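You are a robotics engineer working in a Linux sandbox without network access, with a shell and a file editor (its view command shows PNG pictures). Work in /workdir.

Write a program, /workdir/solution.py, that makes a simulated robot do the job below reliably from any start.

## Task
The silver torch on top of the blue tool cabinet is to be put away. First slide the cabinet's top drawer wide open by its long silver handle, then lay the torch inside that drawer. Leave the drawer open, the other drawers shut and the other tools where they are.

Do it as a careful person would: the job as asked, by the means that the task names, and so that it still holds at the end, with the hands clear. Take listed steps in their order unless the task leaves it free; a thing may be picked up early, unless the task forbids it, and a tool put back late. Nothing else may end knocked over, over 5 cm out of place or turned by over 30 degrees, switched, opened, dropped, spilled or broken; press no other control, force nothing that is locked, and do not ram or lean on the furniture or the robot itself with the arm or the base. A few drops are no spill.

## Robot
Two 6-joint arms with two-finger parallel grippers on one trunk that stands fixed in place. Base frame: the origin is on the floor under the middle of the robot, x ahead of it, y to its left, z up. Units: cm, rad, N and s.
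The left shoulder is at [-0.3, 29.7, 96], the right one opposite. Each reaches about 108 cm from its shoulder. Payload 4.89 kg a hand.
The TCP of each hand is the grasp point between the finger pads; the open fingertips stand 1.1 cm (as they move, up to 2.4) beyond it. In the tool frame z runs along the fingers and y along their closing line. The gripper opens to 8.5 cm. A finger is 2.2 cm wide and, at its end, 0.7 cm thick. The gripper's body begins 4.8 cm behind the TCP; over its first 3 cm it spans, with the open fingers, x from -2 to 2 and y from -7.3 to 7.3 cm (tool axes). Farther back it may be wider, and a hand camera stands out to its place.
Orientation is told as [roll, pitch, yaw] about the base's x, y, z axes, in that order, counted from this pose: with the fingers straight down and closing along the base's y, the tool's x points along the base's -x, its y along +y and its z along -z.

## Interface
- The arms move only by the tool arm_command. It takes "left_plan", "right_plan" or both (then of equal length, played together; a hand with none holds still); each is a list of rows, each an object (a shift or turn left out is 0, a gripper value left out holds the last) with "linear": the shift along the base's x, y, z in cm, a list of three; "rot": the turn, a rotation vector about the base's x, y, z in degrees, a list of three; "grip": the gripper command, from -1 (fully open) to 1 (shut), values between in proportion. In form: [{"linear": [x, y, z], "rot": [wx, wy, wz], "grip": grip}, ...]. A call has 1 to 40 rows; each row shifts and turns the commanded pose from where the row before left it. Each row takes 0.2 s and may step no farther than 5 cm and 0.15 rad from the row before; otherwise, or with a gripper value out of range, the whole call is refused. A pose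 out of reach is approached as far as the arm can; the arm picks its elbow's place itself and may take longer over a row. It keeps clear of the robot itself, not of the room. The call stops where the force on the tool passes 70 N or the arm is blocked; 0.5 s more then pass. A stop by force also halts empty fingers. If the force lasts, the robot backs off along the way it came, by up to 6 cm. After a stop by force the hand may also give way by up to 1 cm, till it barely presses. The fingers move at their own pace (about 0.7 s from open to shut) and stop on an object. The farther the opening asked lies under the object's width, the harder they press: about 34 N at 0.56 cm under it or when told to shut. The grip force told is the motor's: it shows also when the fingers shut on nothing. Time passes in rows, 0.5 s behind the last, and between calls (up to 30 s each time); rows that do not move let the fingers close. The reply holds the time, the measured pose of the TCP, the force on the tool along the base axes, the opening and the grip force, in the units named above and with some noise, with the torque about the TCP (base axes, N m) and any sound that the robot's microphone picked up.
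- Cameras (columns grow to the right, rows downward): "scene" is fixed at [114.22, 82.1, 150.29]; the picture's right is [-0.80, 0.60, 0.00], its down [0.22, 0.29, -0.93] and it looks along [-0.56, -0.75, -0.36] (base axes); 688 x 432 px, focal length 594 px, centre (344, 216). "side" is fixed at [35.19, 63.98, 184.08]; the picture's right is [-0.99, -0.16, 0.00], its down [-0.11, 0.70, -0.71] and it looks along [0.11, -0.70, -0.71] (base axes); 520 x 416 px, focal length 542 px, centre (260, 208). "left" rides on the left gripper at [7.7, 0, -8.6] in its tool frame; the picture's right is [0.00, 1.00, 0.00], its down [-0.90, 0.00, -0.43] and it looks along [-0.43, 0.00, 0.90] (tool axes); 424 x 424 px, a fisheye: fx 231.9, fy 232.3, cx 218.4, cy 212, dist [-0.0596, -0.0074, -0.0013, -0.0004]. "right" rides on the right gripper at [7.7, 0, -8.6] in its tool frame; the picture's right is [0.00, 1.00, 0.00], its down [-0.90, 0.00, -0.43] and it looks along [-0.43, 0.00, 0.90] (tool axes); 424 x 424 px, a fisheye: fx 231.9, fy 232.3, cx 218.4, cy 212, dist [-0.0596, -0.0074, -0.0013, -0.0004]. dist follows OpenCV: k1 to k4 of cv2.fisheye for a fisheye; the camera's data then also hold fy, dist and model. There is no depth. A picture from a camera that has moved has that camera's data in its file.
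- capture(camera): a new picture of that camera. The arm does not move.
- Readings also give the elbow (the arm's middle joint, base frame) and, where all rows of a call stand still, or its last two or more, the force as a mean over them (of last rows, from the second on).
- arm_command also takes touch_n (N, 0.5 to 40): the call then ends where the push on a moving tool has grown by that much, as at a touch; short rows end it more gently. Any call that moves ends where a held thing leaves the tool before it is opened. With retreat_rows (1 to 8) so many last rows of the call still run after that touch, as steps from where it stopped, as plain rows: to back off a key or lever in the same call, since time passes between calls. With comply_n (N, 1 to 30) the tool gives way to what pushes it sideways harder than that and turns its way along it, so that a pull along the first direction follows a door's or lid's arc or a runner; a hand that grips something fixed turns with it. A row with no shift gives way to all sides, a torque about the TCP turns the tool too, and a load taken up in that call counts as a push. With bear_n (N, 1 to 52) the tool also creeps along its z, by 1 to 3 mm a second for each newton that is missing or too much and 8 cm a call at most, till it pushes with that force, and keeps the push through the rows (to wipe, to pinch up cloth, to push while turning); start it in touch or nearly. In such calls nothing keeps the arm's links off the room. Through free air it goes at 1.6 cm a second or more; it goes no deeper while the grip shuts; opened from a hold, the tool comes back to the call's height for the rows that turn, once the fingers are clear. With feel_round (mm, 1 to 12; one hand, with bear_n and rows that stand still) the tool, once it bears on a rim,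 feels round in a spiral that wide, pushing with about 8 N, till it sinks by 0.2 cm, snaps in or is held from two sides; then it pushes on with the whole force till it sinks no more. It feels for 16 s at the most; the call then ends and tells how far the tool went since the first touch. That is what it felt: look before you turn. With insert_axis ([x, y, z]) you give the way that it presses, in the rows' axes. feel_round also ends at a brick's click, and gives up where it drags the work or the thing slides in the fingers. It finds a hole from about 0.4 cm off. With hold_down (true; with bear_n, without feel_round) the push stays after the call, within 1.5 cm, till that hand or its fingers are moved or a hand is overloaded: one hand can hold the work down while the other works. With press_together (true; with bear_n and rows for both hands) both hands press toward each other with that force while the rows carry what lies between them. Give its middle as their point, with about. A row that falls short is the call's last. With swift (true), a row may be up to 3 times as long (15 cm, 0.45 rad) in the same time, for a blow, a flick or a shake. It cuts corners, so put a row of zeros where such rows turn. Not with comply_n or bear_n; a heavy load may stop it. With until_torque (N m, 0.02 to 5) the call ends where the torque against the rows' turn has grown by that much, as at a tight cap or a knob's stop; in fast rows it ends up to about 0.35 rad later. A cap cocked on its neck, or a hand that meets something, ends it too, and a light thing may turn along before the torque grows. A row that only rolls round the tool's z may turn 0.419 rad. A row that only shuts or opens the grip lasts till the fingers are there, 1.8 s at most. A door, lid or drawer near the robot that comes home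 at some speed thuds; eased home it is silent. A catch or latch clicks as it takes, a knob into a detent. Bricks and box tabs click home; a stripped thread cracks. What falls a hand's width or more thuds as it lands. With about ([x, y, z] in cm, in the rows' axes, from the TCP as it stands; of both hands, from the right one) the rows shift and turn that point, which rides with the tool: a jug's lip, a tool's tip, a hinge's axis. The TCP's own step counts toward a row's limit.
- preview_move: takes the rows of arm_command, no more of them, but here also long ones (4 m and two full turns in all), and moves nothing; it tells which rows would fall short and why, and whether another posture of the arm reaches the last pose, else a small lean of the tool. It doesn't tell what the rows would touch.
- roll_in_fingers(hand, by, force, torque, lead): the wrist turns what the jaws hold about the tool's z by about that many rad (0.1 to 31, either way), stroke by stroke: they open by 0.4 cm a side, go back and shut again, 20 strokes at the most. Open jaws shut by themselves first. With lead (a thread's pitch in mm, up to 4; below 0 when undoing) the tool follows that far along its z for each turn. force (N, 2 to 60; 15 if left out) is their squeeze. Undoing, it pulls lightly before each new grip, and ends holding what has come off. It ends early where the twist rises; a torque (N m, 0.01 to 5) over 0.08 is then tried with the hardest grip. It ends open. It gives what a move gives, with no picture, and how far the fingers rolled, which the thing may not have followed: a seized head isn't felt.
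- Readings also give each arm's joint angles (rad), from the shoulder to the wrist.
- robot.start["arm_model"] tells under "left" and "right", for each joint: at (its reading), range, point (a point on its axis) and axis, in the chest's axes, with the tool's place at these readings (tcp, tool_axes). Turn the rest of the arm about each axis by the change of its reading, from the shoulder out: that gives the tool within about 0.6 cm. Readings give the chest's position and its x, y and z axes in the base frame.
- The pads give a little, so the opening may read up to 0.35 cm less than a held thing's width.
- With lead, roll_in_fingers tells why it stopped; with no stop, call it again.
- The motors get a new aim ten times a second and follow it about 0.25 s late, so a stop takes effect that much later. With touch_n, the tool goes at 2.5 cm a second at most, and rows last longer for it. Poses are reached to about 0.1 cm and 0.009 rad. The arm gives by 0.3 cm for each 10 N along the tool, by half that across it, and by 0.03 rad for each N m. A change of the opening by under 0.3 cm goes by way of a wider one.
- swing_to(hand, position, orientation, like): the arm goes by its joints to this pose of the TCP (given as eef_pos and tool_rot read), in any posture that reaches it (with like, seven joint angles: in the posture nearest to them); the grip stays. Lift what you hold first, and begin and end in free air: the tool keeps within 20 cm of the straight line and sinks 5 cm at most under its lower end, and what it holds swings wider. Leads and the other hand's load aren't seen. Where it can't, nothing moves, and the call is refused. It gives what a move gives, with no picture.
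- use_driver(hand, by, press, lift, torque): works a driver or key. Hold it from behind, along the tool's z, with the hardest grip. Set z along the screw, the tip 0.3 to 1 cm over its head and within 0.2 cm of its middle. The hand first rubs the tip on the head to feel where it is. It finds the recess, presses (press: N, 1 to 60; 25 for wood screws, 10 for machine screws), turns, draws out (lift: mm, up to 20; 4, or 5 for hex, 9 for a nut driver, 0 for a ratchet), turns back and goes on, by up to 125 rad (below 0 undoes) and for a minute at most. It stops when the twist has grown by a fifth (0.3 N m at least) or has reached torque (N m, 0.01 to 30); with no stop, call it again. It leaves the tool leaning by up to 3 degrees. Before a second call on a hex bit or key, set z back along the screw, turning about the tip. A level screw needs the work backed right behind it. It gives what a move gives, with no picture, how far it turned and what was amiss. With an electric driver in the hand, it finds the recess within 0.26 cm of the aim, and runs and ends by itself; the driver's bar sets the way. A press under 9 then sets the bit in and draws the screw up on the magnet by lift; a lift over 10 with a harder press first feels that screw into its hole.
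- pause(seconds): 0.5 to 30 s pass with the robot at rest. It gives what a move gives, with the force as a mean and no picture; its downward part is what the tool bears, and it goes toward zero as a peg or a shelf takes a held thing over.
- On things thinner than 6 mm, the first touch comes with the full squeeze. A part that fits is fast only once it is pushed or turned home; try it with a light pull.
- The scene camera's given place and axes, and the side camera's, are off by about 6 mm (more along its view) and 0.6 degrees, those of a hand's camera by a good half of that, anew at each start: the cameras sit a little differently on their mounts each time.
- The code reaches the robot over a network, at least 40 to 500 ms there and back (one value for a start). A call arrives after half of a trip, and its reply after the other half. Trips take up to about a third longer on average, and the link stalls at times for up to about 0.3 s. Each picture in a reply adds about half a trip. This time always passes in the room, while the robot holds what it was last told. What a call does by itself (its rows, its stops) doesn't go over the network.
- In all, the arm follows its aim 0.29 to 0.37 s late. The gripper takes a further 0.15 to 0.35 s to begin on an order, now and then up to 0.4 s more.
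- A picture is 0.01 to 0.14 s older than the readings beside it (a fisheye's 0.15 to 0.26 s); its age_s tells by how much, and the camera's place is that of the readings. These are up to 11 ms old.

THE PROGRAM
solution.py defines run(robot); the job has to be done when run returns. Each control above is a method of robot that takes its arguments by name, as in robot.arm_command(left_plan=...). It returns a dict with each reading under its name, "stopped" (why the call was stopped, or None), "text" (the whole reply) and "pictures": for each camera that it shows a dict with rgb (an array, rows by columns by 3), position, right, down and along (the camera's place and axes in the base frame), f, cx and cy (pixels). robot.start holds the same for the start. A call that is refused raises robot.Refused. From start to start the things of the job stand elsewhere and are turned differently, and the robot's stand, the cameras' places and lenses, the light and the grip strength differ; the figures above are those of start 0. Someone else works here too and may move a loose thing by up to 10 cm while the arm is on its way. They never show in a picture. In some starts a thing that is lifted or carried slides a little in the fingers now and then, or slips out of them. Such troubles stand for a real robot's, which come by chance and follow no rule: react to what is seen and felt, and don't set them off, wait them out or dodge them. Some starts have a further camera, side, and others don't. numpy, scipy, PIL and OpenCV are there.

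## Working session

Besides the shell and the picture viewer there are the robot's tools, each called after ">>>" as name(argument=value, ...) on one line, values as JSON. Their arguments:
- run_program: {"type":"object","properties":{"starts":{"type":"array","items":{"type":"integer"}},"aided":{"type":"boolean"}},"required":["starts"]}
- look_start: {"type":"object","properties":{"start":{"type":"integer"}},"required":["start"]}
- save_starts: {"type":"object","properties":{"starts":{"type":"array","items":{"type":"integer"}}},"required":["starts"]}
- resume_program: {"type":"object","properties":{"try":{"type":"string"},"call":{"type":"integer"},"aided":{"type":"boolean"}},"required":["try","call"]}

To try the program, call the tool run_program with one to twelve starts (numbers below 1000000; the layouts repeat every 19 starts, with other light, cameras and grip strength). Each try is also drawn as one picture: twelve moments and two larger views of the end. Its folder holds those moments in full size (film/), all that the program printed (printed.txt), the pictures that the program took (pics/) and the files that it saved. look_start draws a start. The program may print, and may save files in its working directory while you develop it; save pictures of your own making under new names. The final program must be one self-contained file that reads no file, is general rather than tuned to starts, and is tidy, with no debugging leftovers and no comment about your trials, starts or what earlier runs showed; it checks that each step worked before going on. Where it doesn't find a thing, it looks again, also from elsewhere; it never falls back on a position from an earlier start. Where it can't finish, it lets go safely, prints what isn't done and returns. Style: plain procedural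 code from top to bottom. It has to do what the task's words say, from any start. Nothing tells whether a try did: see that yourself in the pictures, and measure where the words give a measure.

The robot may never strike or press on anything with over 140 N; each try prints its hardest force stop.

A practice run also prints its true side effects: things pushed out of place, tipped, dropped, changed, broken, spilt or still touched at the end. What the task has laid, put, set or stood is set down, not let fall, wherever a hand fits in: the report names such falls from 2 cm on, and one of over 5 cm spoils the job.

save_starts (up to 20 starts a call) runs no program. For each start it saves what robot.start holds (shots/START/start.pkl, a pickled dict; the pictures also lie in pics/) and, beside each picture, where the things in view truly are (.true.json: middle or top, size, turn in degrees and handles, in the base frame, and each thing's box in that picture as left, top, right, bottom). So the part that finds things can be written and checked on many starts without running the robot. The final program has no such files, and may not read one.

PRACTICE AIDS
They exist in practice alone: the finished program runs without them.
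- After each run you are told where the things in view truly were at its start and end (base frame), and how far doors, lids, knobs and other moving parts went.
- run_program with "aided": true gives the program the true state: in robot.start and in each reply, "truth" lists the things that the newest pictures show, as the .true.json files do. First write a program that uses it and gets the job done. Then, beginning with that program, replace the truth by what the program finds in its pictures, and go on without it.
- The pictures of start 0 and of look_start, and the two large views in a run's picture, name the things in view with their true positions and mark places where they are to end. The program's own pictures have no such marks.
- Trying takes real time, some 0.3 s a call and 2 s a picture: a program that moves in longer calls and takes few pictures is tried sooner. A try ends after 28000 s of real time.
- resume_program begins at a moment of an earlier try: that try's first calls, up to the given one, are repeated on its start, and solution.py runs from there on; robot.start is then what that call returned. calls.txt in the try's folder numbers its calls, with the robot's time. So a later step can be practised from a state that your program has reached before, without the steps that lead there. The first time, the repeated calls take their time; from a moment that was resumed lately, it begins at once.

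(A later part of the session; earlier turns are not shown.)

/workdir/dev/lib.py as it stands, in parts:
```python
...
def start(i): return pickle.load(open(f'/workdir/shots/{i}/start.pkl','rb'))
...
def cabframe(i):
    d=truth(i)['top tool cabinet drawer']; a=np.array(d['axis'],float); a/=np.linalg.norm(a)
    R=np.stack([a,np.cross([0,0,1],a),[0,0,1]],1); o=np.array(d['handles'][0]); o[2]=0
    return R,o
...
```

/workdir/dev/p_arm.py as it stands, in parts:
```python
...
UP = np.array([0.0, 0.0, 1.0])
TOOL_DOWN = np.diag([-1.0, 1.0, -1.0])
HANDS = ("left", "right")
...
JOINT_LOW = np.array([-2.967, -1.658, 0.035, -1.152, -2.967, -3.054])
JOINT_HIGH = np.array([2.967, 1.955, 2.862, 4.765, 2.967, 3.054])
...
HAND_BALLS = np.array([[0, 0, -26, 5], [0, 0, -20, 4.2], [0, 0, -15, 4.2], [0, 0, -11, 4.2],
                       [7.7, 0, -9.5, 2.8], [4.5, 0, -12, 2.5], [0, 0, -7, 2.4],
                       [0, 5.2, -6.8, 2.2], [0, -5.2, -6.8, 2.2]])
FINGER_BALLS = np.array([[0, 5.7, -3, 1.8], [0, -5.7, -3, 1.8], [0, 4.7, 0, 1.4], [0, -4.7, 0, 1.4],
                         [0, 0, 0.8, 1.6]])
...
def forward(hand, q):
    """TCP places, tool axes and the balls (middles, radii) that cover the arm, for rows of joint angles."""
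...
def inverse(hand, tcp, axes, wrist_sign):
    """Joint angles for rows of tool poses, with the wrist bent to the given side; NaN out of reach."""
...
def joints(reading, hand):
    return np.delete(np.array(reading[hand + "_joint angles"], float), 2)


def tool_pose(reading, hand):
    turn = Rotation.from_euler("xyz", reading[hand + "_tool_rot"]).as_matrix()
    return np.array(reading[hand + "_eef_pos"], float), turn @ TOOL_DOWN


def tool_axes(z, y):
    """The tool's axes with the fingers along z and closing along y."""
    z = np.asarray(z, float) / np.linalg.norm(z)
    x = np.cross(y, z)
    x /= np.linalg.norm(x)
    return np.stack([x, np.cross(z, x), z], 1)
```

View /workdir/dev/z.png

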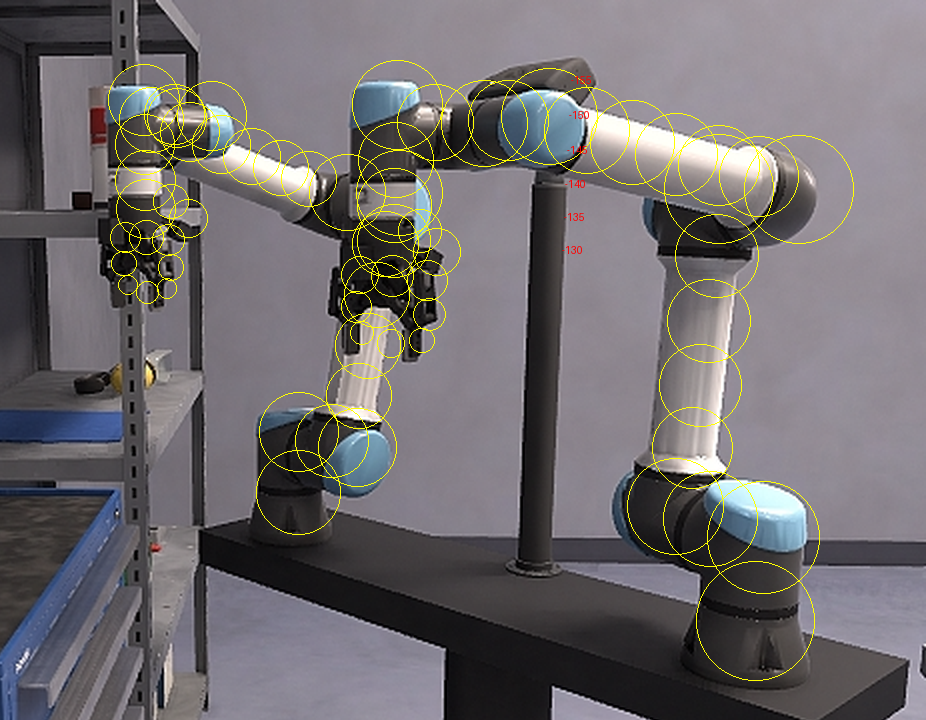

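```bash
cd /workdir/dev; cat > p_room.py <<'E'
# ---------------------------------------------------------------- cabinet and room
# Cabinet frame: origin on the floor under the middle of the shut handle's lip, x out of the front, z up.
# A cabinet's place is (x, y, turn) of that frame; a room is a dict with "cabinet" and "pulled" (cm).

FRONT, BACK, HALF_WIDTH, MAT_Z, RIM_Z = -3.2, -49.2, 34.0, 96.0, 97.4
HANDLE_Z, HANDLE_HALF, DRAWER_PITCH = 91.2, 29.0, 9.5
DRAWER_HALF, DRAWER_FLOOR, DRAWER_TOP, DRAWER_TRAVEL = 31.5, 83.5, 92.5, 37.5
FAR = 500.0
STAND_BOXES = np.array([[[-12, -55, 74], [16, 55, 80]], [[-10, -10, 0], [10, 10, 75]],
                        [[-12, -3, 80], [-6, 3, 145]], [[-19, -12, 142], [1, 12, 161]]], float)


def cabinet_axes(cabinet):
    return Rotation.from_euler("z", cabinet[2]).as_matrix()


def to_base(cabinet, points):
    return np.asarray(points, float) @ cabinet_axes(cabinet).T + [cabinet[0], cabinet[1], 0]


def to_cabinet(cabinet, points):
    return (np.asarray(points, float) - [cabinet[0], cabinet[1], 0]) @ cabinet_axes(cabinet)


def box_distance(points, low, high):
    gap = np.maximum(low - points, points - high)
    return np.linalg.norm(np.maximum(gap, 0), axis=-1) + np.minimum(gap.max(-1), 0)


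def room_boxes(pulled, tools):
    """What the arms keep away from, in the cabinet frame; with tools, also the space of the things on top."""
    return np.array([
        [[BACK, -HALF_WIDTH, 0], [FRONT, HALF_WIDTH, RIM_Z + (4 if tools else 0)]],
        [[FRONT, -HANDLE_HALF, 0], [0.2, HANDLE_HALF, DRAWER_TOP - DRAWER_PITCH]],
        [[FRONT + pulled, -HANDLE_HALF, HANDLE_Z - 1.2], [0.2 + pulled, HANDLE_HALF, DRAWER_TOP]],
        [[FRONT - 1, -DRAWER_HALF, DRAWER_FLOOR - 1], [FRONT + pulled, DRAWER_HALF, DRAWER_TOP]],
        [[BACK, HALF_WIDTH, 85], [FRONT - 3, HALF_WIDTH + 7, 92]],     # push bar
        [[-FAR, -FAR, 0], [BACK - 1, FAR, FAR]],                       # wall behind
        [[-FAR, 50, 120], [-36, FAR, 140]],                            # peg in the wall
        [[-FAR, 56, 0], [FRONT, FAR, FAR]],                            # shelves beside it
        [[105, -FAR, 0], [FAR, 12, 140]]], float)                      # far side of the aisle


def clearance(hand, q, room, other=None, working=False):
    """Least free space round the arm for rows of joint angles. A working hand may come close to the cabinet."""
    q = np.atleast_2d(q)
    valid = np.all((q > JOINT_LOW + 0.06) & (q < JOINT_HIGH - 0.06), 1)
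    _, _, middles, radii = forward(hand, np.nan_to_num(q))
    arm = len(radii) - len(HAND_BALLS) - len(FINGER_BALLS)
    allowance = np.zeros(len(radii))
    if working:
        allowance[arm + 3:] = 2.5
        allowance[-len(FINGER_BALLS):] = FAR
    local = to_cabinet(room["cabinet"], middles)
    free = [(box_distance(local[:, 2:], *box) + (allowance - radii)[2:]).min(1)
            for box in room_boxes(room["pulled"], not working)]
    free += [(box_distance(middles[:, 4:], *box) - radii[4:]).min(1) for box in STAND_BOXES]

    def between(a, a_radii, b, b_radii):
        return (np.linalg.norm(a[:, :, None] - b[:, None], axis=-1) - a_radii[:, None] - b_radii).min((1, 2))

    free.append(between(middles[:, arm - 4:], radii[arm - 4:], middles[:, :7], radii[:7]))
    free.append(between(middles[:, arm + 2:], radii[arm + 2:], middles[:, 7:arm - 3], radii[7:arm - 3]) + 1.5)
    other_hand = HANDS[1 - HANDS.index(hand)]
    count = 2 if other is None else len(radii)
    theirs = forward(other_hand, np.zeros(6) if other is None else other)[2]
    free.append(between(middles, radii, theirs[:, :count], radii[:count]) - 1.5)
    return np.where(valid, np.min(free, 0), -FAR)


def line(a, b, step):
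    """Evenly spaced points from a to b, no coordinate changing by more than step at a time."""
    return np.linspace(a, b, int(np.ceil(np.max(np.abs(np.subtract(b, a))) / step)) + 2)

E
cat > t2.py <<'E'
from lib import *
from scipy.spatial.transform import Rotation
exec(open('p_arm.py').read());exec(open('p_room.py').read())
seen=set()
for i in range(19):
    R,o=cabframe(i); cab=np.array([o[0],o[1],np.arctan2(R[1,0],R[0,0])])
    key=tuple(cab.round(0))
    if key in seen: continue
    seen.add(key); print(i,cab.round(2))
    res=[]
    for hand in HANDS:
      for sign in (1,-1):
        best=[]
        for yaw in range(-75,76,15):
          for cam in (1,-1):
            z=np.array([-np.cos(np.radians(yaw)),np.sin(np.radians(yaw)),0]); ax=R@tool_axes(z,cam*UP)
            ss=np.array([-26,-20,-13,-6,0,6,13,20,26.]); sc=np.full(len(ss),99.); sing=sc.copy()
            for pulled,back in [(0,6)]+[(p,0) for p in np.linspace(0,37.5,6)]+[(37.5,4.5)]:
                P=np.stack([0.4+pulled+0*ss,ss,0*ss+HANDLE_Z],1)-back*z
                q=inverse(hand,to_base(cab,P),ax,sign)
                sc=np.minimum(sc,clearance(hand,q,dict(cabinet=cab,pulled=pulled),working=True))
                sing=np.minimum(sing,np.nan_to_num(np.minimum(np.abs(np.sin(q[:,4])),q[:,2])))
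            best+=[(min(a,3.5)-abs(yaw)/40-abs(s)/60-5*max(0,.45-g),round(a,1),yaw,cam,s,round(g,2)) for a,s,g in zip(sc,ss,sing)]
        best.sort(reverse=True); print('   ',hand,sign,[tuple(round(float(x),1) for x in b) for b in best[:3]])
E
python3 t2.py
```

```text
0 [70.6  -6.9   2.36]
    left 1 [(1.1, 7.1, 15.0, 1.0, -13.0, 0.1), (1.1, 7.1, 15.0, -1.0, -13.0, 0.1), (0.9, 7.3, 0.0, 1.0, -26.0, 0.0)]
    left -1 [(2.8, 4.4, -15.0, 1.0, 20.0, 0.9), (2.8, 4.4, -15.0, -1.0, 20.0, 0.9), (2.6, 3.4, -15.0, 1.0, 26.0, 0.8)]
    right 1 [(1.3, 2.8, 45.0, -1.0, 20.0, 0.5), (1.3, 2.8, 45.0, -1.0, 26.0, 0.5), (0.1, 1.8, 30.0, 1.0, 20.0, 0.3)]
    right -1 [(1.6, 3.3, -60.0, 1.0, 13.0, 0.6), (1.3, 2.8, -45.0, 1.0, -13.0, 0.4), (1.2, 2.7, -45.0, 1.0, -6.0, 0.4)]
2 [74.1  -3.4   2.36]
    left 1 [(1.9, 7.1, -15.0, 1.0, -26.0, 0.3), (1.9, 7.1, -15.0, -1.0, -26.0, 0.3), (1.2, 7.1, 15.0, 1.0, -6.0, 0.1)]
    left -1 [(2.7, 4.2, -15.0, 1.0, 26.0, 0.9), (2.7, 4.2, -15.0, -1.0, 26.0, 0.9), (2.5, 6.4, -30.0, 1.0, -13.0, 0.7)]
    right 1 [(1.2, 2.8, 45.0, -1.0, 26.0, 0.5), (-0.1, 1.8, 30.0, 1.0, 26.0, 0.3), (-0.1, 1.8, 30.0, -1.0, 26.0, 0.3)]
    right -1 [(1.8, 3.5, -60.0, 1.0, 13.0, 0.6), (1.4, 2.8, -45.0, 1.0, -6.0, 0.4), (1.3, 2.7, -45.0, 1.0, -13.0, 0.4)]
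5 [77.6   0.2   2.36]
    left 1 [(1.9, 7.1, -15.0, 1.0, -26.0, 0.3), (1.9, 7.1, -15.0, -1.0, -26.0, 0.3), (1.2, 7.1, 15.0, 1.0, 0.0, 0.1)]
    left -1 [(2.6, 5.2, -30.0, 1.0, -6.0, 0.7), (2.6, 4.3, -30.0, -1.0, -6.0, 0.7), (2.6, 3.7, -15.0, 1.0, 0.0, 0.3)]
    right 1 [(0.2, 2.0, 30.0, 1.0, 26.0, 0.3), (0.2, 2.0, 30.0, -1.0, 26.0, 0.3), (-4.6, -3.3, -45.0, 1.0, 0.0, 0.4)]
    right -1 [(1.5, 2.8, -45.0, 1.0, 0.0, 0.4), (1.4, 2.7, -45.0, 1.0, -6.0, 0.4), (1.2, 3.0, -60.0, 1.0, 13.0, 0.6)]
7 [77.6  -6.9   2.36]
    left 1 [(2.5, 7.1, -15.0, 1.0, -26.0, 0.4), (2.5, 7.1, -15.0, -1.0, -26.0, 0.4), (1.6, 7.3, 0.0, 1.0, -20.0, 0.1)]
    left -1 [(3.1, 5.1, -15.0, 1.0, 0.0, 0.7), (3.1, 5.1, -15.0, -1.0, 0.0, 0.7), (3.1, 4.0, 0.0, 1.0, 26.0, 1.0)]
    right 1 [(1.4, 3.0, 45.0, -1.0, 26.0, 0.4), (-0.4, 1.2, 45.0, 1.0, 26.0, 0.4), (-0.8, 1.3, 30.0, 1.0, 20.0, 0.3)]
    right -1 [(2.1, 3.2, -45.0, 1.0, 0.0, 0.5), (1.8, 3.1, -45.0, 1.0, -6.0, 0.5), (1.8, 3.1, -45.0, 1.0, 6.0, 0.4)]
10 [54.8  55.    3.14]
    left 1 [(-4.5, -3.0, 60.0, 1.0, 0.0, 0.5), (-4.5, -3.0, 60.0, -1.0, 0.0, 0.5), (-4.5, -3.0, 45.0, 1.0, -20.0, 0.4)]
    left -1 [(-4.5, -3.0, 45.0, 1.0, -20.0, 0.4), (-4.5, -3.0, 45.0, -1.0, -20.0, 0.4), (-4.6, -3.0, 45.0, 1.0, -26.0, 0.5)]
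    right 1 [(-6.9, -5.3, -60.0, -1.0, 6.0, 0.5), (-7.0, -5.4, -45.0, 1.0, 26.0, 0.8), (-7.0, -5.4, -45.0, -1.0, 26.0, 0.8)]
    right -1 [(0.5, 1.7, -30.0, -1.0, 26.0, 0.5), (-0.2, 1.3, -45.0, -1.0, 20.0, 0.8), (-0.3, 0.8, -30.0, 1.0, 26.0, 0.5)]
11 [67.   -3.4   2.36]
    left 1 [(0.9, 3.5, 60.0, -1.0, -13.0, 0.3), (0.9, 7.3, 0.0, 1.0, -26.0, 0.0), (0.9, 7.3, 0.0, -1.0, -26.0, 0.0)]
    left -1 [(2.5, 3.5, -30.0, 1.0, 13.0, 0.7), (2.5, 3.5, -30.0, -1.0, 13.0, 0.7), (2.5, 3.3, -15.0, 1.0, 26.0, 0.7)]
    right 1 [(1.0, 2.6, 45.0, -1.0, 26.0, 0.6), (-0.4, 1.2, 45.0, 1.0, 26.0, 0.6), (-1.4, -0.0, 30.0, 1.0, 20.0, 0.4)]
    right -1 [(1.3, 3.0, -60.0, 1.0, 13.0, 0.5), (0.7, 2.4, -45.0, 1.0, -13.0, 0.4), (0.1, 2.0, -45.0, 1.0, -6.0, 0.3)]
12 [ 55.   -54.8    1.57]
    left 1 [(3.2, 7.3, 0.0, 1.0, 20.0, 0.5), (3.2, 7.3, 0.0, -1.0, 20.0, 0.5), (3.1, 7.3, 0.0, 1.0, 26.0, 0.5)]
    left -1 [(3.2, 7.3, 0.0, 1.0, 20.0, 0.5), (3.2, 7.3, 0.0, -1.0, 20.0, 0.5), (3.1, 7.3, 0.0, 1.0, 26.0, 0.5)]
    right 1 [(2.2, 3.2, 30.0, 1.0, 6.0, 0.4), (2.2, 3.2, 30.0, -1.0, 6.0, 0.4), (1.8, 3.0, 30.0, 1.0, 13.0, 0.4)]
    right -1 [(-0.9, 1.5, -45.0, 1.0, -26.0, 0.3), (-1.2, 1.2, -45.0, -1.0, -26.0, 0.3), (-1.4, 1.1, -45.0, -1.0, -20.0, 0.2)]
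14 [59.8  55.    3.14]
    left 1 [(-4.2, -1.4, 15.0, 1.0, -13.0, 0.0), (-4.2, -1.4, 15.0, -1.0, -13.0, 0.0), (-4.4, -2.8, 60.0, 1.0, -6.0, 0.5)]
    left -1 [(-4.4, -2.8, 60.0, 1.0, -6.0, 0.5), (-4.4, -2.8, 60.0, -1.0, -6.0, 0.5), (-4.5, -2.0, 0.0, 1.0, -26.0, 0.0)]
    right 1 [(-6.6, -5.3, -45.0, 1.0, 13.0, 0.7), (-6.6, -5.3, -45.0, -1.0, 13.0, 0.7), (-6.8, -5.3, -45.0, 1.0, 20.0, 0.8)]
    right -1 [(1.2, 2.7, -45.0, 1.0, 26.0, 0.8), (1.2, 2.7, -45.0, -1.0, 26.0, 0.8), (0.5, 1.7, -30.0, -1.0, 26.0, 0.6)]
17 [75.    9.8  -1.57]
    left 1 [(-502.2, -500.0, 0.0, 1.0, 0.0, 0.0), (-502.2, -500.0, 0.0, -1.0, 0.0, 0.0), (-502.4, -500.0, 0.0, 1.0, 6.0, 0.0)]
    left -1 [(-502.2, -500.0, 0.0, 1.0, 0.0, 0.0), (-502.2, -500.0, 0.0, -1.0, 0.0, 0.0), (-502.4, -500.0, 0.0, 1.0, 6.0, 0.0)]
    right 1 [(2.1, 5.2, 45.0, -1.0, 13.0, 0.5), (2.1, 5.2, 45.0, -1.0, 6.0, 0.4), (2.0, 5.2, -45.0, 1.0, -20.0, 0.5)]
    right -1 [(2.1, 5.2, 45.0, -1.0, 13.0, 0.5), (2.1, 5.2, 45.0, -1.0, 6.0, 0.4), (2.0, 5.2, 45.0, -1.0, 20.0, 0.5)]
18 [59.8  50.    3.14]
    left 1 [(-2.8, 0.5, -75.0, 1.0, 26.0, 0.2), (-2.8, 0.5, -75.0, -1.0, 26.0, 0.2), (-4.5, -1.6, 15.0, 1.0, -20.0, 0.0)]
    left -1 [(-4.6, -2.9, 60.0, 1.0, -13.0, 0.5), (-4.6, -2.9, 60.0, -1.0, -13.0, 0.5), (-4.7, -2.9, 60.0, 1.0, -20.0, 0.5)]
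    right 1 [(-6.5, -5.3, -45.0, -1.0, 6.0, 0.6), (-6.6, -5.3, -45.0, 1.0, 13.0, 0.8), (-6.6, -5.3, -45.0, -1.0, 13.0, 0.8)]
    right -1 [(1.8, 3.3, -45.0, 1.0, 20.0, 0.8), (1.7, 3.2, -45.0, -1.0, 20.0, 0.8), (0.8, 2.7, -60.0, 1.0, 20.0, 0.9)]
```

```bash
cd /workdir/dev; cat > p_head.py <<'E'
"""Slide the tool cabinet's top drawer wide open by its handle and lay the torch inside."""
import cv2
import numpy as np
from scipy.optimize import least_squares, minimize
from scipy.spatial.transform import Rotation

E
cat > p_move.py <<'E'
# ---------------------------------------------------------------- moving


def other_of(hand):
    return HANDS[1 - HANDS.index(hand)]


def find_path(hand, start, goal, room, other):
    """Corners of a free path in joint space, from two random trees grown towards each other; or None."""
    ends = clearance(hand, [start, goal], room, other)

    def free(a, b):
        q = line(a, b, 0.03)
        needed = np.full(len(q), 4.0)
        for end, room_there in zip((start, goal), ends):
            needed = np.minimum(needed, room_there - 0.4 + 8 * np.abs(q - end).max(1))
        return bool(np.all(clearance(hand, q, room, other) > needed))

    if free(start, goal):
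        return [start, goal]
    random = np.random.default_rng(0)
    low = np.maximum(np.minimum(start, goal) - 0.7, JOINT_LOW)
    high = np.minimum(np.maximum(start, goal) + 0.7, JOINT_HIGH)
    trees = [[[start]], [[goal]]]
    for turn in range(1500):
        mine, theirs = trees[turn % 2], trees[1 - turn % 2]
        aim = random.uniform(low, high)
        branch = min(mine, key=lambda b: np.linalg.norm(b[-1] - aim))
        step = aim - branch[-1]
        new = branch[-1] + step * min(1, random.uniform(0.15, 0.9) / np.linalg.norm(step))
        if not free(branch[-1], new):
            continue
        mine.append(branch + [new])
        facing = min(theirs, key=lambda b: np.linalg.norm(b[-1] - new))
        if free(new, facing[-1]):
            path = (mine[-1] + facing[::-1])[::1 if turn % 2 == 0 else -1]
            break
    else:
        return None
    path = [q for a, b in zip(path, path[1:]) for q in line(a, b, 0.3)[:-1]] + [goal]
    corners, at = [start], 0
    while at < len(path) - 1:
        at = next((k for k in range(len(path) - 1, at + 1, -1) if free(path[at], path[k])), at + 1)
        corners.append(path[at])
    return corners


def rows_to(start, end, step, turn_step=0.1):
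    """Rows of arm_command for a straight move between two tool poses."""
    shift = end[0] - start[0]
    turn = Rotation.from_matrix(end[1] @ start[1].T).as_rotvec()
    count = int(max(1, np.ceil(np.linalg.norm(shift) / step), np.ceil(np.linalg.norm(turn) / turn_step)))
    return [{"linear": (shift / count).tolist(), "rot": np.degrees(turn / count).tolist()} for _ in range(count)]


def play(robot, hand, rows, **options):
    """Run the rows, in several calls if they are many, until one is stopped."""
    for first in range(0, len(rows), 40):
        reading = robot.arm_command(**{hand + "_plan": rows[first:first + 40]}, **options)
        if reading["stopped"]:
            break
    return reading


def move(robot, reading, hand, place, axes=None, step=2.5, **options):
    now = tool_pose(reading, hand)
    return play(robot, hand, rows_to(now, (np.asarray(place), now[1] if axes is None else axes), step), **options)


def set_opening(robot, hand, width):
    return play(robot, hand, [{"grip": float(np.clip(1 - 2 * width / 8.5, -1, 1))}])


def swing(robot, hand, q):
    tcp, axes, _, _ = forward(hand, q)
    turn = Rotation.from_matrix(axes[0] @ TOOL_DOWN).as_euler("xyz")
    return robot.swing_to(hand=hand, position=tcp[0].tolist(), orientation=turn.tolist(),
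                          like=np.insert(q, 2, 0.0).tolist())

E
cat > x1.py <<'E'
def show(tag,r,hand):
    print(tag,'t',r['time_s'],r['stopped'],r[hand+'_eef_pos'],r[hand+'_tool_rot'],'F',r[hand+'_ft_force'],'M',r[hand+'_moment'],'op',r[hand+'_opening'],r[hand+'_finger_force'],joints(r,hand),list(r.get('pictures',{})))
def travel(robot,r,hand,goal,room):
    path=find_path(hand,joints(r,hand),goal,room,joints(r,other_of(hand)))
    print('path',np.round(path,2))
    for a,b in zip(path,path[1:]):
        for q in line(a,b,1.0)[1:]:
            r=swing(robot,hand,q); show('swing',r,hand); print('   want',q.round(3))
    return r
def run(robot):
    r=robot.start
    d=[t for t in r['truth'] if 'drawer' in t['name']][0]
    cab=np.array([d['handles'][0][0],d['handles'][0][1],np.arctan2(d['axis'][1],d['axis'][0])]); R=cabinet_axes(cab)
    room=dict(cabinet=cab,pulled=0)
    hand='left'; yaw=np.radians(-15); s=10
    z=np.array([-np.cos(yaw),np.sin(yaw),0]); ax=R@tool_axes(z,UP)
    P=np.array([0.4,s,HANDLE_Z])
    r=travel(robot,r,hand,inverse(hand,to_base(cab,P-10*z),ax,-1)[0],room); print(r['text'])
    robot.capture(camera='left'); robot.capture(camera='scene'); robot.capture(camera='side')
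    r=set_opening(robot,hand,0); show('shut',r,hand); print(r['text'])
    r=move(robot,r,hand,to_base(cab,P-4*z),ax); show('near',r,hand)
    r=move(robot,r,hand,to_base(cab,P),ax,step=0.2,touch_n=3); show('touch',r,hand); print(to_cabinet(cab,r[hand+'_eef_pos']))
    r=move(robot,r,hand,to_base(cab,P-5*z),ax)
    r=set_opening(robot,hand,5.5)
    r=move(robot,r,hand,to_base(cab,P),ax,step=1,touch_n=8); show('in',r,hand)
    robot.capture(camera='left'); robot.capture(camera='scene'); robot.capture(camera='side')
    r=set_opening(robot,hand,0); show('grip',r,hand)
    r=robot.pause(seconds=0.5); show('pause',r,hand)
    robot.capture(camera='left'); robot.capture(camera='scene'); robot.capture(camera='side')
    for k,n in enumerate([1,1,2,4,8,8,8,3,1,1,1,1]):
        r=play(robot,hand,[{'linear':(R[:,0]*min(n,1)*(1 if n>1 else .5)).tolist()}]*(n if n>1 else 2),comply_n=8); show('pull',r,hand); print('   ',to_cabinet(cab,r[hand+'_eef_pos']).round(2),(r[hand+'_ft_force']@R).round(1))
        if r['stopped']: break
    print(r['text'])
    robot.capture(camera='left'); robot.capture(camera='scene'); robot.capture(camera='side')
    r=set_opening(robot,hand,5.5); show('open',r,hand)
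    r=move(robot,r,hand,np.array(r[hand+'_eef_pos'])-4*R@z); show('back',r,hand)
    r=move(robot,r,hand,np.array(r[hand+'_eef_pos'])+25*UP); show('up',r,hand)
    r=set_opening(robot,hand,8.5)
    hand='right'
    r=move(robot,r,hand,to_base(cab,[12,12,120])); show('look',r,hand)
    print(robot.capture(camera='right')['truth']); robot.capture(camera='scene'); robot.capture(camera='side')
E
cat p_head.py p_arm.py p_room.py p_move.py x1.py > ../solution.py
```

```text
(no output)
```

>>> run_program(starts=[7], aided=true)

```text
start 7: the program ran to its end; ended at 58 s after 46 calls; force stops 0; side effects: none; picture: runs/003_start7/film.png
truly, at the start (base frame, cm): top tool cabinet drawer middle [89.2, -18.4, 87.2], slid to 0.0 (shut 0.0, open 37.5); torch middle [78.2, -35.6, 98.2], turned -135.0 degrees
truly, at the end (base frame, cm): top tool cabinet drawer middle [62.7, 8.1, 87.2], slid to 37.5 (shut 0.0, open 37.5); torch middle [78.2, -35.6, 98.2], turned -135.0 degrees; top tool cabinet drawer inside top [69.0, 1.7, 85.2], turned -135.0 degrees
truly, parts that move: top tool cabinet drawer slides from 0 (shut) to 375 (open) mm: 0 at the start, 0 to 375 on the way, 375 at the end; second tool cabinet drawer slides from 0 (shut) to 375 (open) mm: 0 at the start, 0 to 0 on the way, 0 at the end; third tool cabinet drawer slides from 0 (shut) to 375 (open) mm: 0 at the start, 0 to 0 on the way, 0 at the end; fourth tool cabinet drawer slides from 0 (shut) to 375 (open) mm: 0 at the start, 0 to 0 on the way, 0 at the end
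3.5  6.8]
pull t 44.6 None [44.11, 12.31, 91.61] [1.578, -0.002, -2.098] F [0.2, -5.8, 8.0] M [-0.29, -0.35, -0.1] op 2.35 21.5 [ 0.216  0.152  2.623  1.211 -1.26   1.576] []
    [37.26 10.1  91.61] [-4.2  4.   8. ]
pull t 45.8 None [43.63, 12.81, 91.59] [1.578, -0.002, -2.1] F [6.5, -11.0, 6.0] M [-0.19, -0.07, -0.14] op 2.35 20.5 [ 0.195  0.136  2.644  1.218 -1.236  1.576] []
    [37.96 10.08 91.59] [-12.4   3.2   6. ]
pull t 47.1 None [43.23, 13.32, 91.6] [1.576, 0.0, -2.107] F [15.7, -17.9, 4.0] M [-0.28, 0.01, -0.26] op 2.41 20.5 [ 0.164  0.119  2.665  1.218 -1.199  1.573] []
    [38.6  10.01 91.6 ] [-23.8   1.6   4. ]
time_s: 47.1
left_eef_pos: [43.23, 13.32, 91.6]
left_tool_rot: [1.576, 0.0, -2.107]
left_ft_force: [15.7, -17.9, 4.0]
left_moment: [-0.28, 0.01, -0.26]
left_opening: 2.41
left_finger_force: 20.5
left_joint angles: [0.164, 0.119, 0.0, 2.665, 1.218, -1.199, 1.573]
left_elbow: [10.92, 40.23, 138.29]
right_eef_pos: [42.32, -21.52, 126.53]
right_tool_rot: [0.004, 0.0, 0.002]
right_ft_force: [-0.9, -0.7, 0.1]
right_moment: [0.01, 0.0, 0.04]
right_opening: 8.5
right_finger_force: 0.1
right_joint angles: [0.187, -0.178, 0.0, 1.412, 1.234, 1.569, 0.185]
right_elbow: [-1.24, -42.47, 137.61]
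left joints allow a turn about the tool's z of: [4.538, -1.396]
chest position: [0.03, -0.05, 96.0]
chest axes: [[1.0, 0.0, -0.0002], [0.0, 1.0, 0.0006], [0.0002, -0.0006, 1.0]]
open t 50.8 None [43.21, 13.34, 91.6] [1.576, -0.004, -2.107] F [0.1, 0.4, -0.1] M [0.02, 0.01, 0.0] op 5.57 0.2 [ 0.166  0.12   2.665  1.22  -1.201  1.576] []
back t 52.0 None [40.04, 15.32, 91.18] [1.559, -0.004, -2.089] F [-1.1, -0.7, -0.5] M [-0.02, -0.01, 0.05] op 5.57 0.2 [ 0.094  0.037  2.768  1.222 -1.148  1.569] []
up t 53.1 None [39.96, 15.36, 91.38] [1.559, -0.004, -2.089] F [0.4, 0.2, -0.8] M [0.02, -0.05, -0.05] op 5.57 0.0 [ 0.093  0.021  2.77   1.208 -1.145  1.569] []
look t 57.6 None [60.53, -6.79, 119.85] [0.002, 0.002, 0.002] F [-0.5, 0.1, 0.1] M [-0.02, 0.01, -0.01] op 8.5 0.1 [0.365 0.367 0.99  1.354 1.569 0.363] []
[{'name': 'top tool cabinet drawer', 'centre': [62.7, 8.1, 87.2], 'handles': [[51.1, 19.6, 91.2]], 'moves': 'slides', 'axis': [-0.71, 0.71, 0.0], 'now': 37.5, 'shut_open': [0.0, 37.5]}, {'name': 'torch', 'centre': [78.2, -35.6, 98.2], 'size': [16.7, 4.4, 4.4], 'yaw': -135.0, 'tilt': 0, 'foot_top_z': [96.0, 100.4], 'handles': [[79.8, -33.9, 97.8]]}, {'name': 'top tool cabinet drawer inside', 'top': [69.0, 1.7, 85.2], 'size': [60.0, 40.2], 'yaw': -135.0}]
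```

```bash
cd /workdir/runs/003_start7; grep -v '^left_\|^right_\|^chest' printed.txt | head -60 | cut -c1-260; ls pics | grep png | tr '\n' ' '; tail -12 calls.txt | cut -c1-220
```

```text
path [[ 0.45 -0.14  1.36  1.22  1.57  0.45]
 [ 0.29  0.61  1.84  1.03 -1.15  1.88]
 [ 0.58  0.61  1.82  0.86 -1.63  1.57]]
swing t 2.3 None [34.83, -1.7, 119.12] [-0.21, 0.721, 0.443] F [-0.8, 0.9, -0.1] M [0.0, -0.02, 0.03] op 8.54 0.2 [0.412 0.042 1.482 1.176 0.897 0.813] []
   want [0.41  0.043 1.483 1.172 0.892 0.808]
swing t 4.0 None [40.94, -11.34, 116.9] [1.082, 1.215, 2.168] F [-0.5, 0.0, -0.1] M [0.0, 0.02, 0.0] op 8.54 0.0 [0.372 0.23  1.599 1.127 0.216 1.173] []
   want [0.37  0.231 1.601 1.125 0.213 1.167]
swing t 5.8 None [55.87, -12.12, 110.38] [1.822, 0.494, -2.941] F [0.6, -0.5, 0.7] M [-0.01, 0.04, -0.02] op 8.54 0.1 [ 0.33   0.421  1.717  1.084 -0.461  1.534] []
   want [ 0.33   0.419  1.719  1.077 -0.466  1.525]
swing t 7.7 None [69.04, -1.26, 94.43] [1.719, -0.241, -2.33] F [-0.1, -0.7, -0.3] M [-0.01, -0.01, -0.06] op 8.54 0.0 [ 0.29   0.609  1.836  1.033 -1.141  1.881] []
   want [ 0.29   0.607  1.837  1.03  -1.146  1.883]
swing t 9.0 None [65.85, -5.43, 92.97] [1.648, -0.143, -2.202] F [-0.6, 0.6, 1.0] M [0.02, 0.01, 0.04] op 8.54 0.1 [ 0.435  0.607  1.826  0.939 -1.384  1.73 ] []
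   want [ 0.434  0.609  1.826  0.943 -1.385  1.727]
swing t 10.3 None [61.58, -8.72, 91.21] [1.569, -0.004, -2.096] F [0.8, -0.4, 0.1] M [0.01, -0.03, 0.0] op 8.54 0.0 [ 0.578  0.611  1.815  0.853 -1.621  1.574] []
   want [ 0.578  0.611  1.816  0.856 -1.625  1.571]
time_s: 10.3
shut t 13.1 None [61.58, -8.71, 91.2] [1.569, -0.004, -2.096] F [1.2, 0.7, 0.7] M [0.04, 0.0, 0.04] op 0.0 15.2 [ 0.578  0.611  1.815  0.853 -1.621  1.574] []
time_s: 13.1
left joints allow a turn about the tool's z of: [4.538, -1.396]
near t 14.6 None [66.89, -11.75, 91.28] [1.569, 0.005, -2.096] F [-0.3, 0.2, -1.0] M [0.0, -0.01, 0.0] op 0.0 15.1 [ 0.571  0.709  1.621  0.757 -1.616  1.566] []
touch t 17.3 stopped in row 10 (left hand): the force on the tool changed by as much as was asked; the commanded pose now lies on the row's line, as far along as the tool got [68.22, -12.4, 91.24] [1.569, 0.005, -2.096] F [-1.6, 0.6, -0.4] M [-0.03, 0.01, 0.02
[ 2.74357431 10.5217489  91.24      ]
in t 23.3 None [70.19, -13.75, 91.25] [1.575, -0.001, -2.093] F [0.4, 0.5, 0.3] M [-0.01, -0.03, -0.01] op 5.51 0.0 [ 0.571  0.778  1.487  0.698 -1.62   1.573] []
grip t 25.9 None [70.16, -13.74, 91.61] [1.583, -0.002, -2.092] F [-1.5, 0.4, 5.7] M [-0.09, -0.07, 0.02] op 2.35 20.7 [ 0.571  0.775  1.491  0.705 -1.621  1.573] []
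pause t 27.0 None [70.16, -13.74, 91.6] [1.585, -0.002, -2.092] F [-2.1, 2.0, 6.2] M [-0.17, -0.29, -0.03] op 2.35 21.2 [ 0.571  0.775  1.491  0.709 -1.621  1.573] []
pull t 29.1 None [69.79, -13.35, 91.59] [1.585, -0.004, -2.096] F [7.8, -8.9, 6.1] M [-0.12, -0.04, -0.04] op 2.35 21.3 [ 0.567  0.764  1.513  0.721 -1.614  1.573] []
    [ 0.96 10.08 91.59] [-11.8   0.8   6.1]
pull t 30.3 None [69.02, -12.59, 91.59] [1.585, -0.004, -2.096] F [3.3, -5.2, 5.2] M [-0.16, -0.29, -0.23] op 2.35 21.0 [ 0.564  0.744  1.552  0.74  -1.607  1.573] []
    [ 2.04 10.09 91.59] [-6.   1.3  5.2]
pull t 31.7 None [67.51, -11.08, 91.57] [1.585, -0.003, -2.098] F [2.2, -5.4, 6.2] M [-0.17, -0.22, -0.19] op 2.35 20.5 [ 0.555  0.707  1.627  0.777 -1.599  1.573] []
    [ 4.18 10.09 91.57] [-5.4  2.3  6.2]
pull t 33.3 None [64.72, -8.28, 91.59] [1.585, -0.003, -2.096] F [3.2, -4.9, 5.9] M [-0.16, -0.31, -0.2] op 2.35 21.1 [ 0.538  0.639  1.761  0.843 -1.585  1.573] []
    [ 8.13 10.08 91.59] [-5.7  1.2  5.9]
pull t 35.8 None [59.01, -2.61, 91.59] [1.583, -0.003, -2.094] F [2.0, -5.4, 3.9] M [-0.23, -0.27, -0.16] op 2.35 20.7 [ 0.494  0.508  2.011  0.96  -1.541  1.574] []
    [16.18 10.11 91.59] [-5.2  2.4  3.9]
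pull t 38.2 None [53.33, 3.08, 91.61] [1.581, -0.002, -2.094] F [2.1, -5.2, 7.2] M [-0.02, 0.01, -0.04] op 2.35 20.8 [ 0.429  0.38   2.248  1.066 -1.478  1.574] []
    [24.22 10.1  91.61] [-5.2  2.2  7.2]
pull t 40.7 None [47.63, 8.77, 91.59] [1.58, -0.002, -2.094] F [3.8, -5.2, 5.9] M [-0.19, -0.3, -0.03] op 2.35 20.9 [ 0.325  0.246  2.478  1.162 -1.372  1.574] []
    [32.27 10.11 91.59] [-6.4  1.   5.9]
pull t 42.1 None [45.55, 10.88, 91.61] [1.578, -0.002, -2.098] F [3.6, -4.5, 7.1] M [-0.23, -0.18, -0.09] op 2.35 20.6 [ 0.265  0.19   2.564  1.19  -1.307  1.576] []
    [35.24 10.09 91.61] [-5.7  0.6  7.1]
pull t 43.4 None [44.8, 11.62, 91.6] [1.578, -0.002, -2.098] F [2.1, -7.0, 6.8] M [-0.27, -0.35, -0.17] op 2.35 20.6 [ 0.241  0.171  2.594  1.201 -1.285  1.576] []
    [36.29 10.1  91.6 ] [-6.4  3.5  6.8]
pull t 44.6 None [44.11, 12.31, 91.61] [1.578, -0.002, -2.098] F [0.2, -5.8, 8.0] M [-0.29, -0.35, -0.1] op 2.35 21.5 [ 0.216  0.152  2.623  1.211 -1.26   1.576] []
    [37.26 10.1  91.61] [-4.2  4.   8. ]
pull t 45.8 None [43.63, 12.81, 91.59] [1.578, -0.002, -2.1] F [6.5, -11.0, 6.0] M [-0.19, -0.07, -0.14] op 2.35 20.5 [ 0.195  0.136  2.644  1.218 -1.236  1.576] []
    [37.96 10.08 91.59] [-12.4   3.2   6. ]
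pull t 47.1 None [43.23, 13.32, 91.6] [1.576, 0.0, -2.107] F [15.7, -17.9, 4.0] M [-0.28, 0.01, -0.26] op 2.41 20.5 [ 0.164  0.119  2.665  1.218 -1.199  1.573] []
    [38.6  10.01 91.6 ] [-23.8   1.6   4. ]
time_s: 47.1
left joints allow a turn about the tool's z of: [4.538, -1.396]
open t 50.8 None [43.21, 13.34, 91.6] [1.576, -0.004, -2.107] F [0.1, 0.4, -0.1] M [0.02, 0.01, 0.0] op 5.57 0.2 [ 0.166  0.12   2.665  1.22  -1.201  1.576] []
back t 52.0 None [40.04, 15.32, 91.18] [1.559, -0.004, -2.089] F [-1.1, -0.7, -0.5] M [-0.02, -0.01, 0.05] op 5.57 0.2 [ 0.094  0.037  2.768  1.222 -1.148  1.569] []
up t 53.1 None [39.96, 15.36, 91.38] [1.559, -0.004, -2.089] F [0.4, 0.2, -0.8] M [0.02, -0.05, -0.05] op 5.57 0.0 [ 0.093  0.021  2.77   1.208 -1.145  1.569] []
look t 57.6 None [60.53, -6.79, 119.85] [0.002, 0.002, 0.002] F [-0.5, 0.1, 0.1] M [-0.02, 0.01, -0.01] op 8.5 0.1 [0.365 0.367 0.99  1.354 1.569 0.363] []
[{'name': 'top tool cabinet drawer', 'centre': [62.7, 8.1, 87.2], 'handles': [[51.1, 19.6, 91.2]], 'moves': 'slides', 'axis': [-0.71, 0.71, 0.0], 'now': 37.5, 'shut_open': [0.0, 37.5]}, {'name': 'torch', 'centre': [78.2, -35.6, 98.2], 'size': [16.7, 4.4, 4.4],
000_left.png 000_right.png 000_scene.png 000_side.png 008_left.png 009_scene.png 010_side.png 019_left.png 020_scene.png 021_side.png 024_left.png 025_scene.png 026_side.png 042_left.png 043_scene.png 044_side.png 051_right.png 052_scene.png 053_side.png 35 47.1 s arm_command
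36 47.3 s capture
37 47.5 s capture
38 47.8 s capture
39 50.8 s arm_command
40 52.0 s arm_command
41 53.1 s arm_command
42 54.8 s arm_command
43 57.6 s arm_command
44 57.8 s capture
45 58.1 s capture
46 58.3 s capture
```

View /workdir/runs/003_start7/film.png

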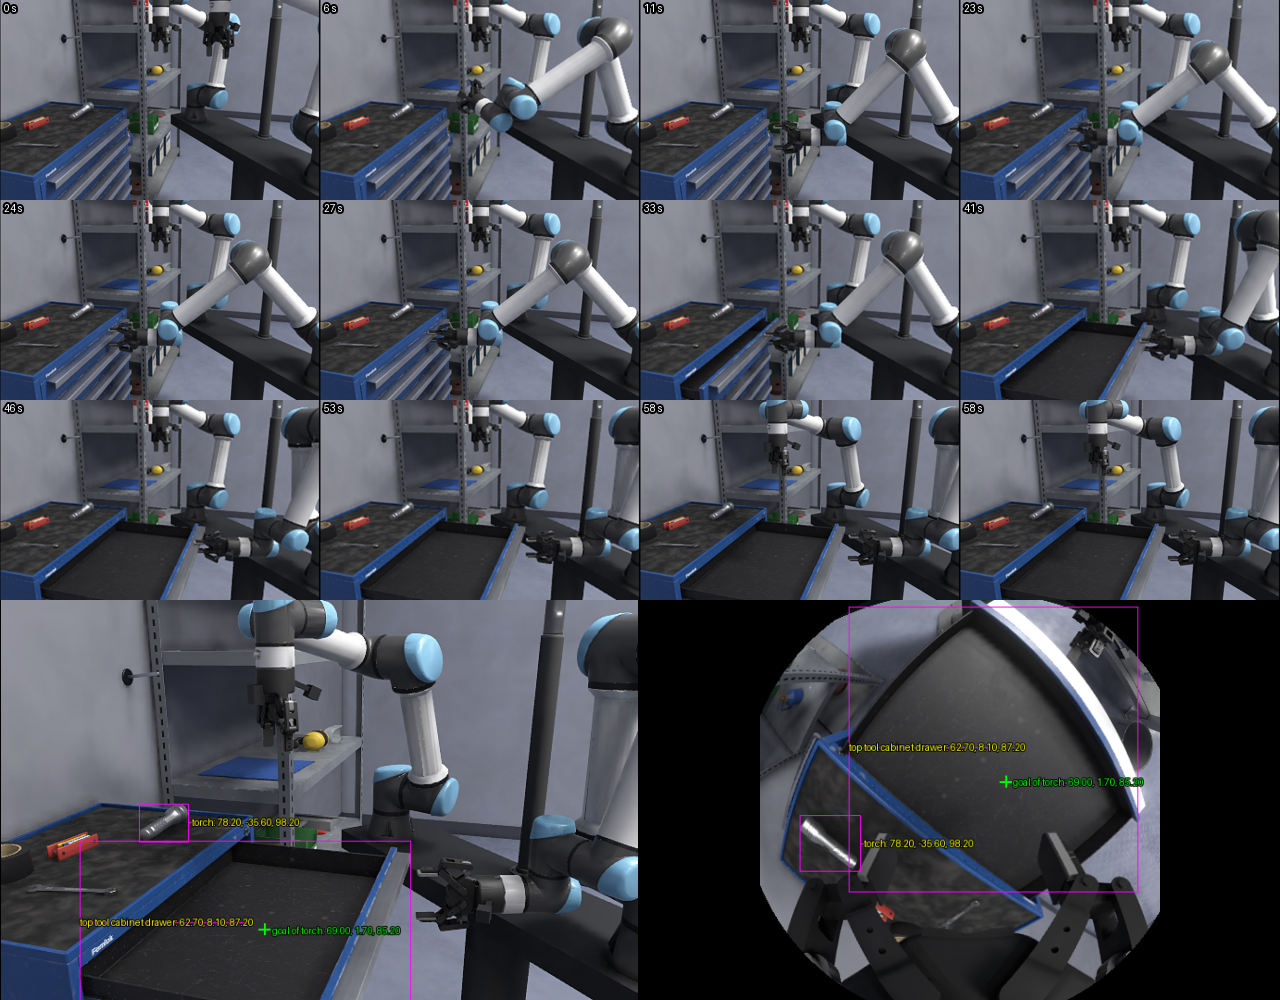

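```bash
cd /workdir/runs/003_start7/pics; python3 - <<'E'
from PIL import Image
im=Image.new('RGB',(1272+0,848))
for k,f in enumerate(['008_left','019_left','024_left','042_left','051_right']):
    im.paste(Image.open(f+'.png'),((k%3)*424,(k//3)*424))
im.paste(Image.open('025_scene.png').crop((200,220,412,432)).resize((424,424),Image.LANCZOS),(848,424))
im.save('/workdir/dev/z.png')
E
cat 051_right.json; ls ..
```

```text
{"position": [52.87, -6.84, 128.55], "right": [-0.0022, 1.0, 0.0024], "down": [0.9033, 0.001, 0.429], "along": [0.429, 0.0031, -0.9033], "f": 231.9, "cx": 218.4, "cy": 212.0, "fy": 232.3, "dist": [-0.0596, -0.0074, -0.0013, -0.0004], "model": "fisheye", "age_s": 0.212}calls.txt
film
film.png
pics
printed.txt
solution.py
```

View /workdir/dev/z.png

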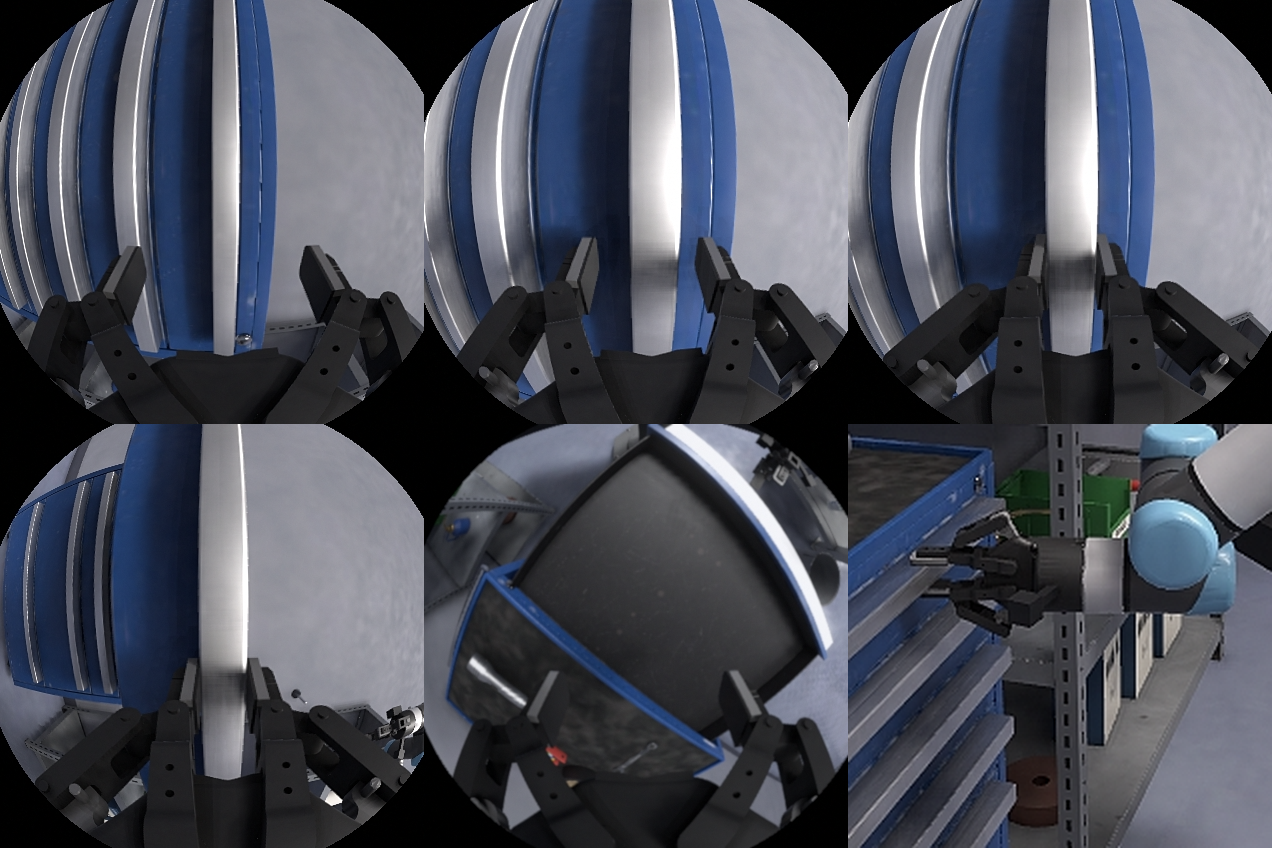

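>>> save_starts(starts=[19,20,21,22,23,24,25,26,27,28,29,30,31,32,33,34,35,36,37,38])

```text
shots/19: start.pkl, pics/000_scene.true.json, pics/000_right.true.json, pics/000_left.true.json, pics/000_side.true.json
shots/20: start.pkl, pics/000_scene.true.json, pics/000_right.true.json, pics/000_left.true.json, pics/000_side.true.json
shots/21: start.pkl, pics/000_scene.true.json, pics/000_right.true.json, pics/000_left.true.json, pics/000_side.true.json
shots/22: start.pkl, pics/000_scene.true.json, pics/000_right.true.json, pics/000_left.true.json, pics/000_side.true.json
shots/23: start.pkl, pics/000_scene.true.json, pics/000_right.true.json, pics/000_left.true.json, pics/000_side.true.json
shots/24: start.pkl, pics/000_scene.true.json, pics/000_right.true.json, pics/000_left.true.json, pics/000_side.true.json
shots/25: start.pkl, pics/000_scene.true.json, pics/000_right.true.json, pics/000_left.true.json, pics/000_side.true.json
shots/26: start.pkl, pics/000_scene.true.json, pics/000_right.true.json, pics/000_left.true.json, pics/000_side.true.json
shots/27: start.pkl, pics/000_scene.true.json, pics/000_right.true.json, pics/000_left.true.json, pics/000_side.true.json
shots/28: start.pkl, pics/000_scene.true.json, pics/000_right.true.json, pics/000_left.true.json, pics/000_side.true.json
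shots/29: start.pkl, pics/000_scene.true.json, pics/000_right.true.json, pics/000_left.true.json, pics/000_side.true.json
shots/30: start.pkl, pics/000_scene.true.json, pics/000_right.true.json, pics/000_left.true.json, pics/000_side.true.json
shots/31: start.pkl, pics/000_scene.true.json, pics/000_right.true.json, pics/000_left.true.json, pics/000_side.true.json
shots/32: start.pkl, pics/000_scene.true.json, pics/000_right.true.json, pics/000_left.true.json, pics/000_side.true.json
shots/33: start.pkl, pics/000_scene.true.json, pics/000_right.true.json, pics/000_left.true.json, pics/000_side.true.json
shots/34: start.pkl, pics/000_scene.true.json, pics/000_right.true.json, pics/000_left.true.json, pics/000_side.true.json
shots/35: start.pkl, pics/000_scene.true.json, pics/000_right.true.json, pics/000_left.true.json, pics/000_side.true.json
shots/36: start.pkl, pics/000_scene.true.json, pics/000_right.true.json, pics/000_left.true.json, pics/000_side.true.json
shots/37: start.pkl, pics/000_scene.true.json, pics/000_right.true.json, pics/000_left.true.json, pics/000_side.true.json
shots/38: start.pkl, pics/000_scene.true.json, pics/000_right.true.json, pics/000_left.true.json, pics/000_side.true.json
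```

>>> save_starts(starts=[1010,1012,1014,1017,1019,1021,1024,1025,5000,5009,5011,5014,5015,5007,70001,70002,70005,70006,70007,70013])

```text
shots/1010: start.pkl, pics/000_scene.true.json, pics/000_right.true.json, pics/000_left.true.json, pics/000_side.true.json
shots/1012: start.pkl, pics/000_scene.true.json, pics/000_right.true.json, pics/000_left.true.json, pics/000_side.true.json
shots/1014: start.pkl, pics/000_scene.true.json, pics/000_right.true.json, pics/000_left.true.json, pics/000_side.true.json
shots/1017: start.pkl, pics/000_scene.true.json, pics/000_right.true.json, pics/000_left.true.json, pics/000_side.true.json
shots/1019: start.pkl, pics/000_scene.true.json, pics/000_right.true.json, pics/000_left.true.json, pics/000_side.true.json
shots/1021: start.pkl, pics/000_scene.true.json, pics/000_right.true.json, pics/000_left.true.json, pics/000_side.true.json
shots/1024: start.pkl, pics/000_scene.true.json, pics/000_right.true.json, pics/000_left.true.json, pics/000_side.true.json
shots/1025: start.pkl, pics/000_scene.true.json, pics/000_right.true.json, pics/000_left.true.json, pics/000_side.true.json
shots/5000: start.pkl, pics/000_scene.true.json, pics/000_right.true.json, pics/000_left.true.json, pics/000_side.true.json
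shots/5009: start.pkl, pics/000_scene.true.json, pics/000_right.true.json, pics/000_left.true.json, pics/000_side.true.json
shots/5011: start.pkl, pics/000_scene.true.json, pics/000_right.true.json, pics/000_left.true.json, pics/000_side.true.json
shots/5014: start.pkl, pics/000_scene.true.json, pics/000_right.true.json, pics/000_left.true.json, pics/000_side.true.json
shots/5015: start.pkl, pics/000_scene.true.json, pics/000_right.true.json, pics/000_left.true.json, pics/000_side.true.json
shots/5007: start.pkl, pics/000_scene.true.json, pics/000_right.true.json, pics/000_left.true.json, pics/000_side.true.json
shots/70001: start.pkl, pics/000_scene.true.json, pics/000_right.true.json, pics/000_left.true.json, pics/000_side.true.json
shots/70002: start.pkl, pics/000_scene.true.json, pics/000_right.true.json, pics/000_left.true.json, pics/000_side.true.json
shots/70005: start.pkl, pics/000_scene.true.json, pics/000_right.true.json, pics/000_left.true.json, pics/000_side.true.json
shots/70006: start.pkl, pics/000_scene.true.json, pics/000_right.true.json, pics/000_left.true.json, pics/000_side.true.json
shots/70007: start.pkl, pics/000_scene.true.json, pics/000_right.true.json, pics/000_left.true.json, pics/000_side.true.json
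shots/70013: start.pkl, pics/000_scene.true.json, pics/000_right.true.json, pics/000_left.true.json, pics/000_side.true.json
```

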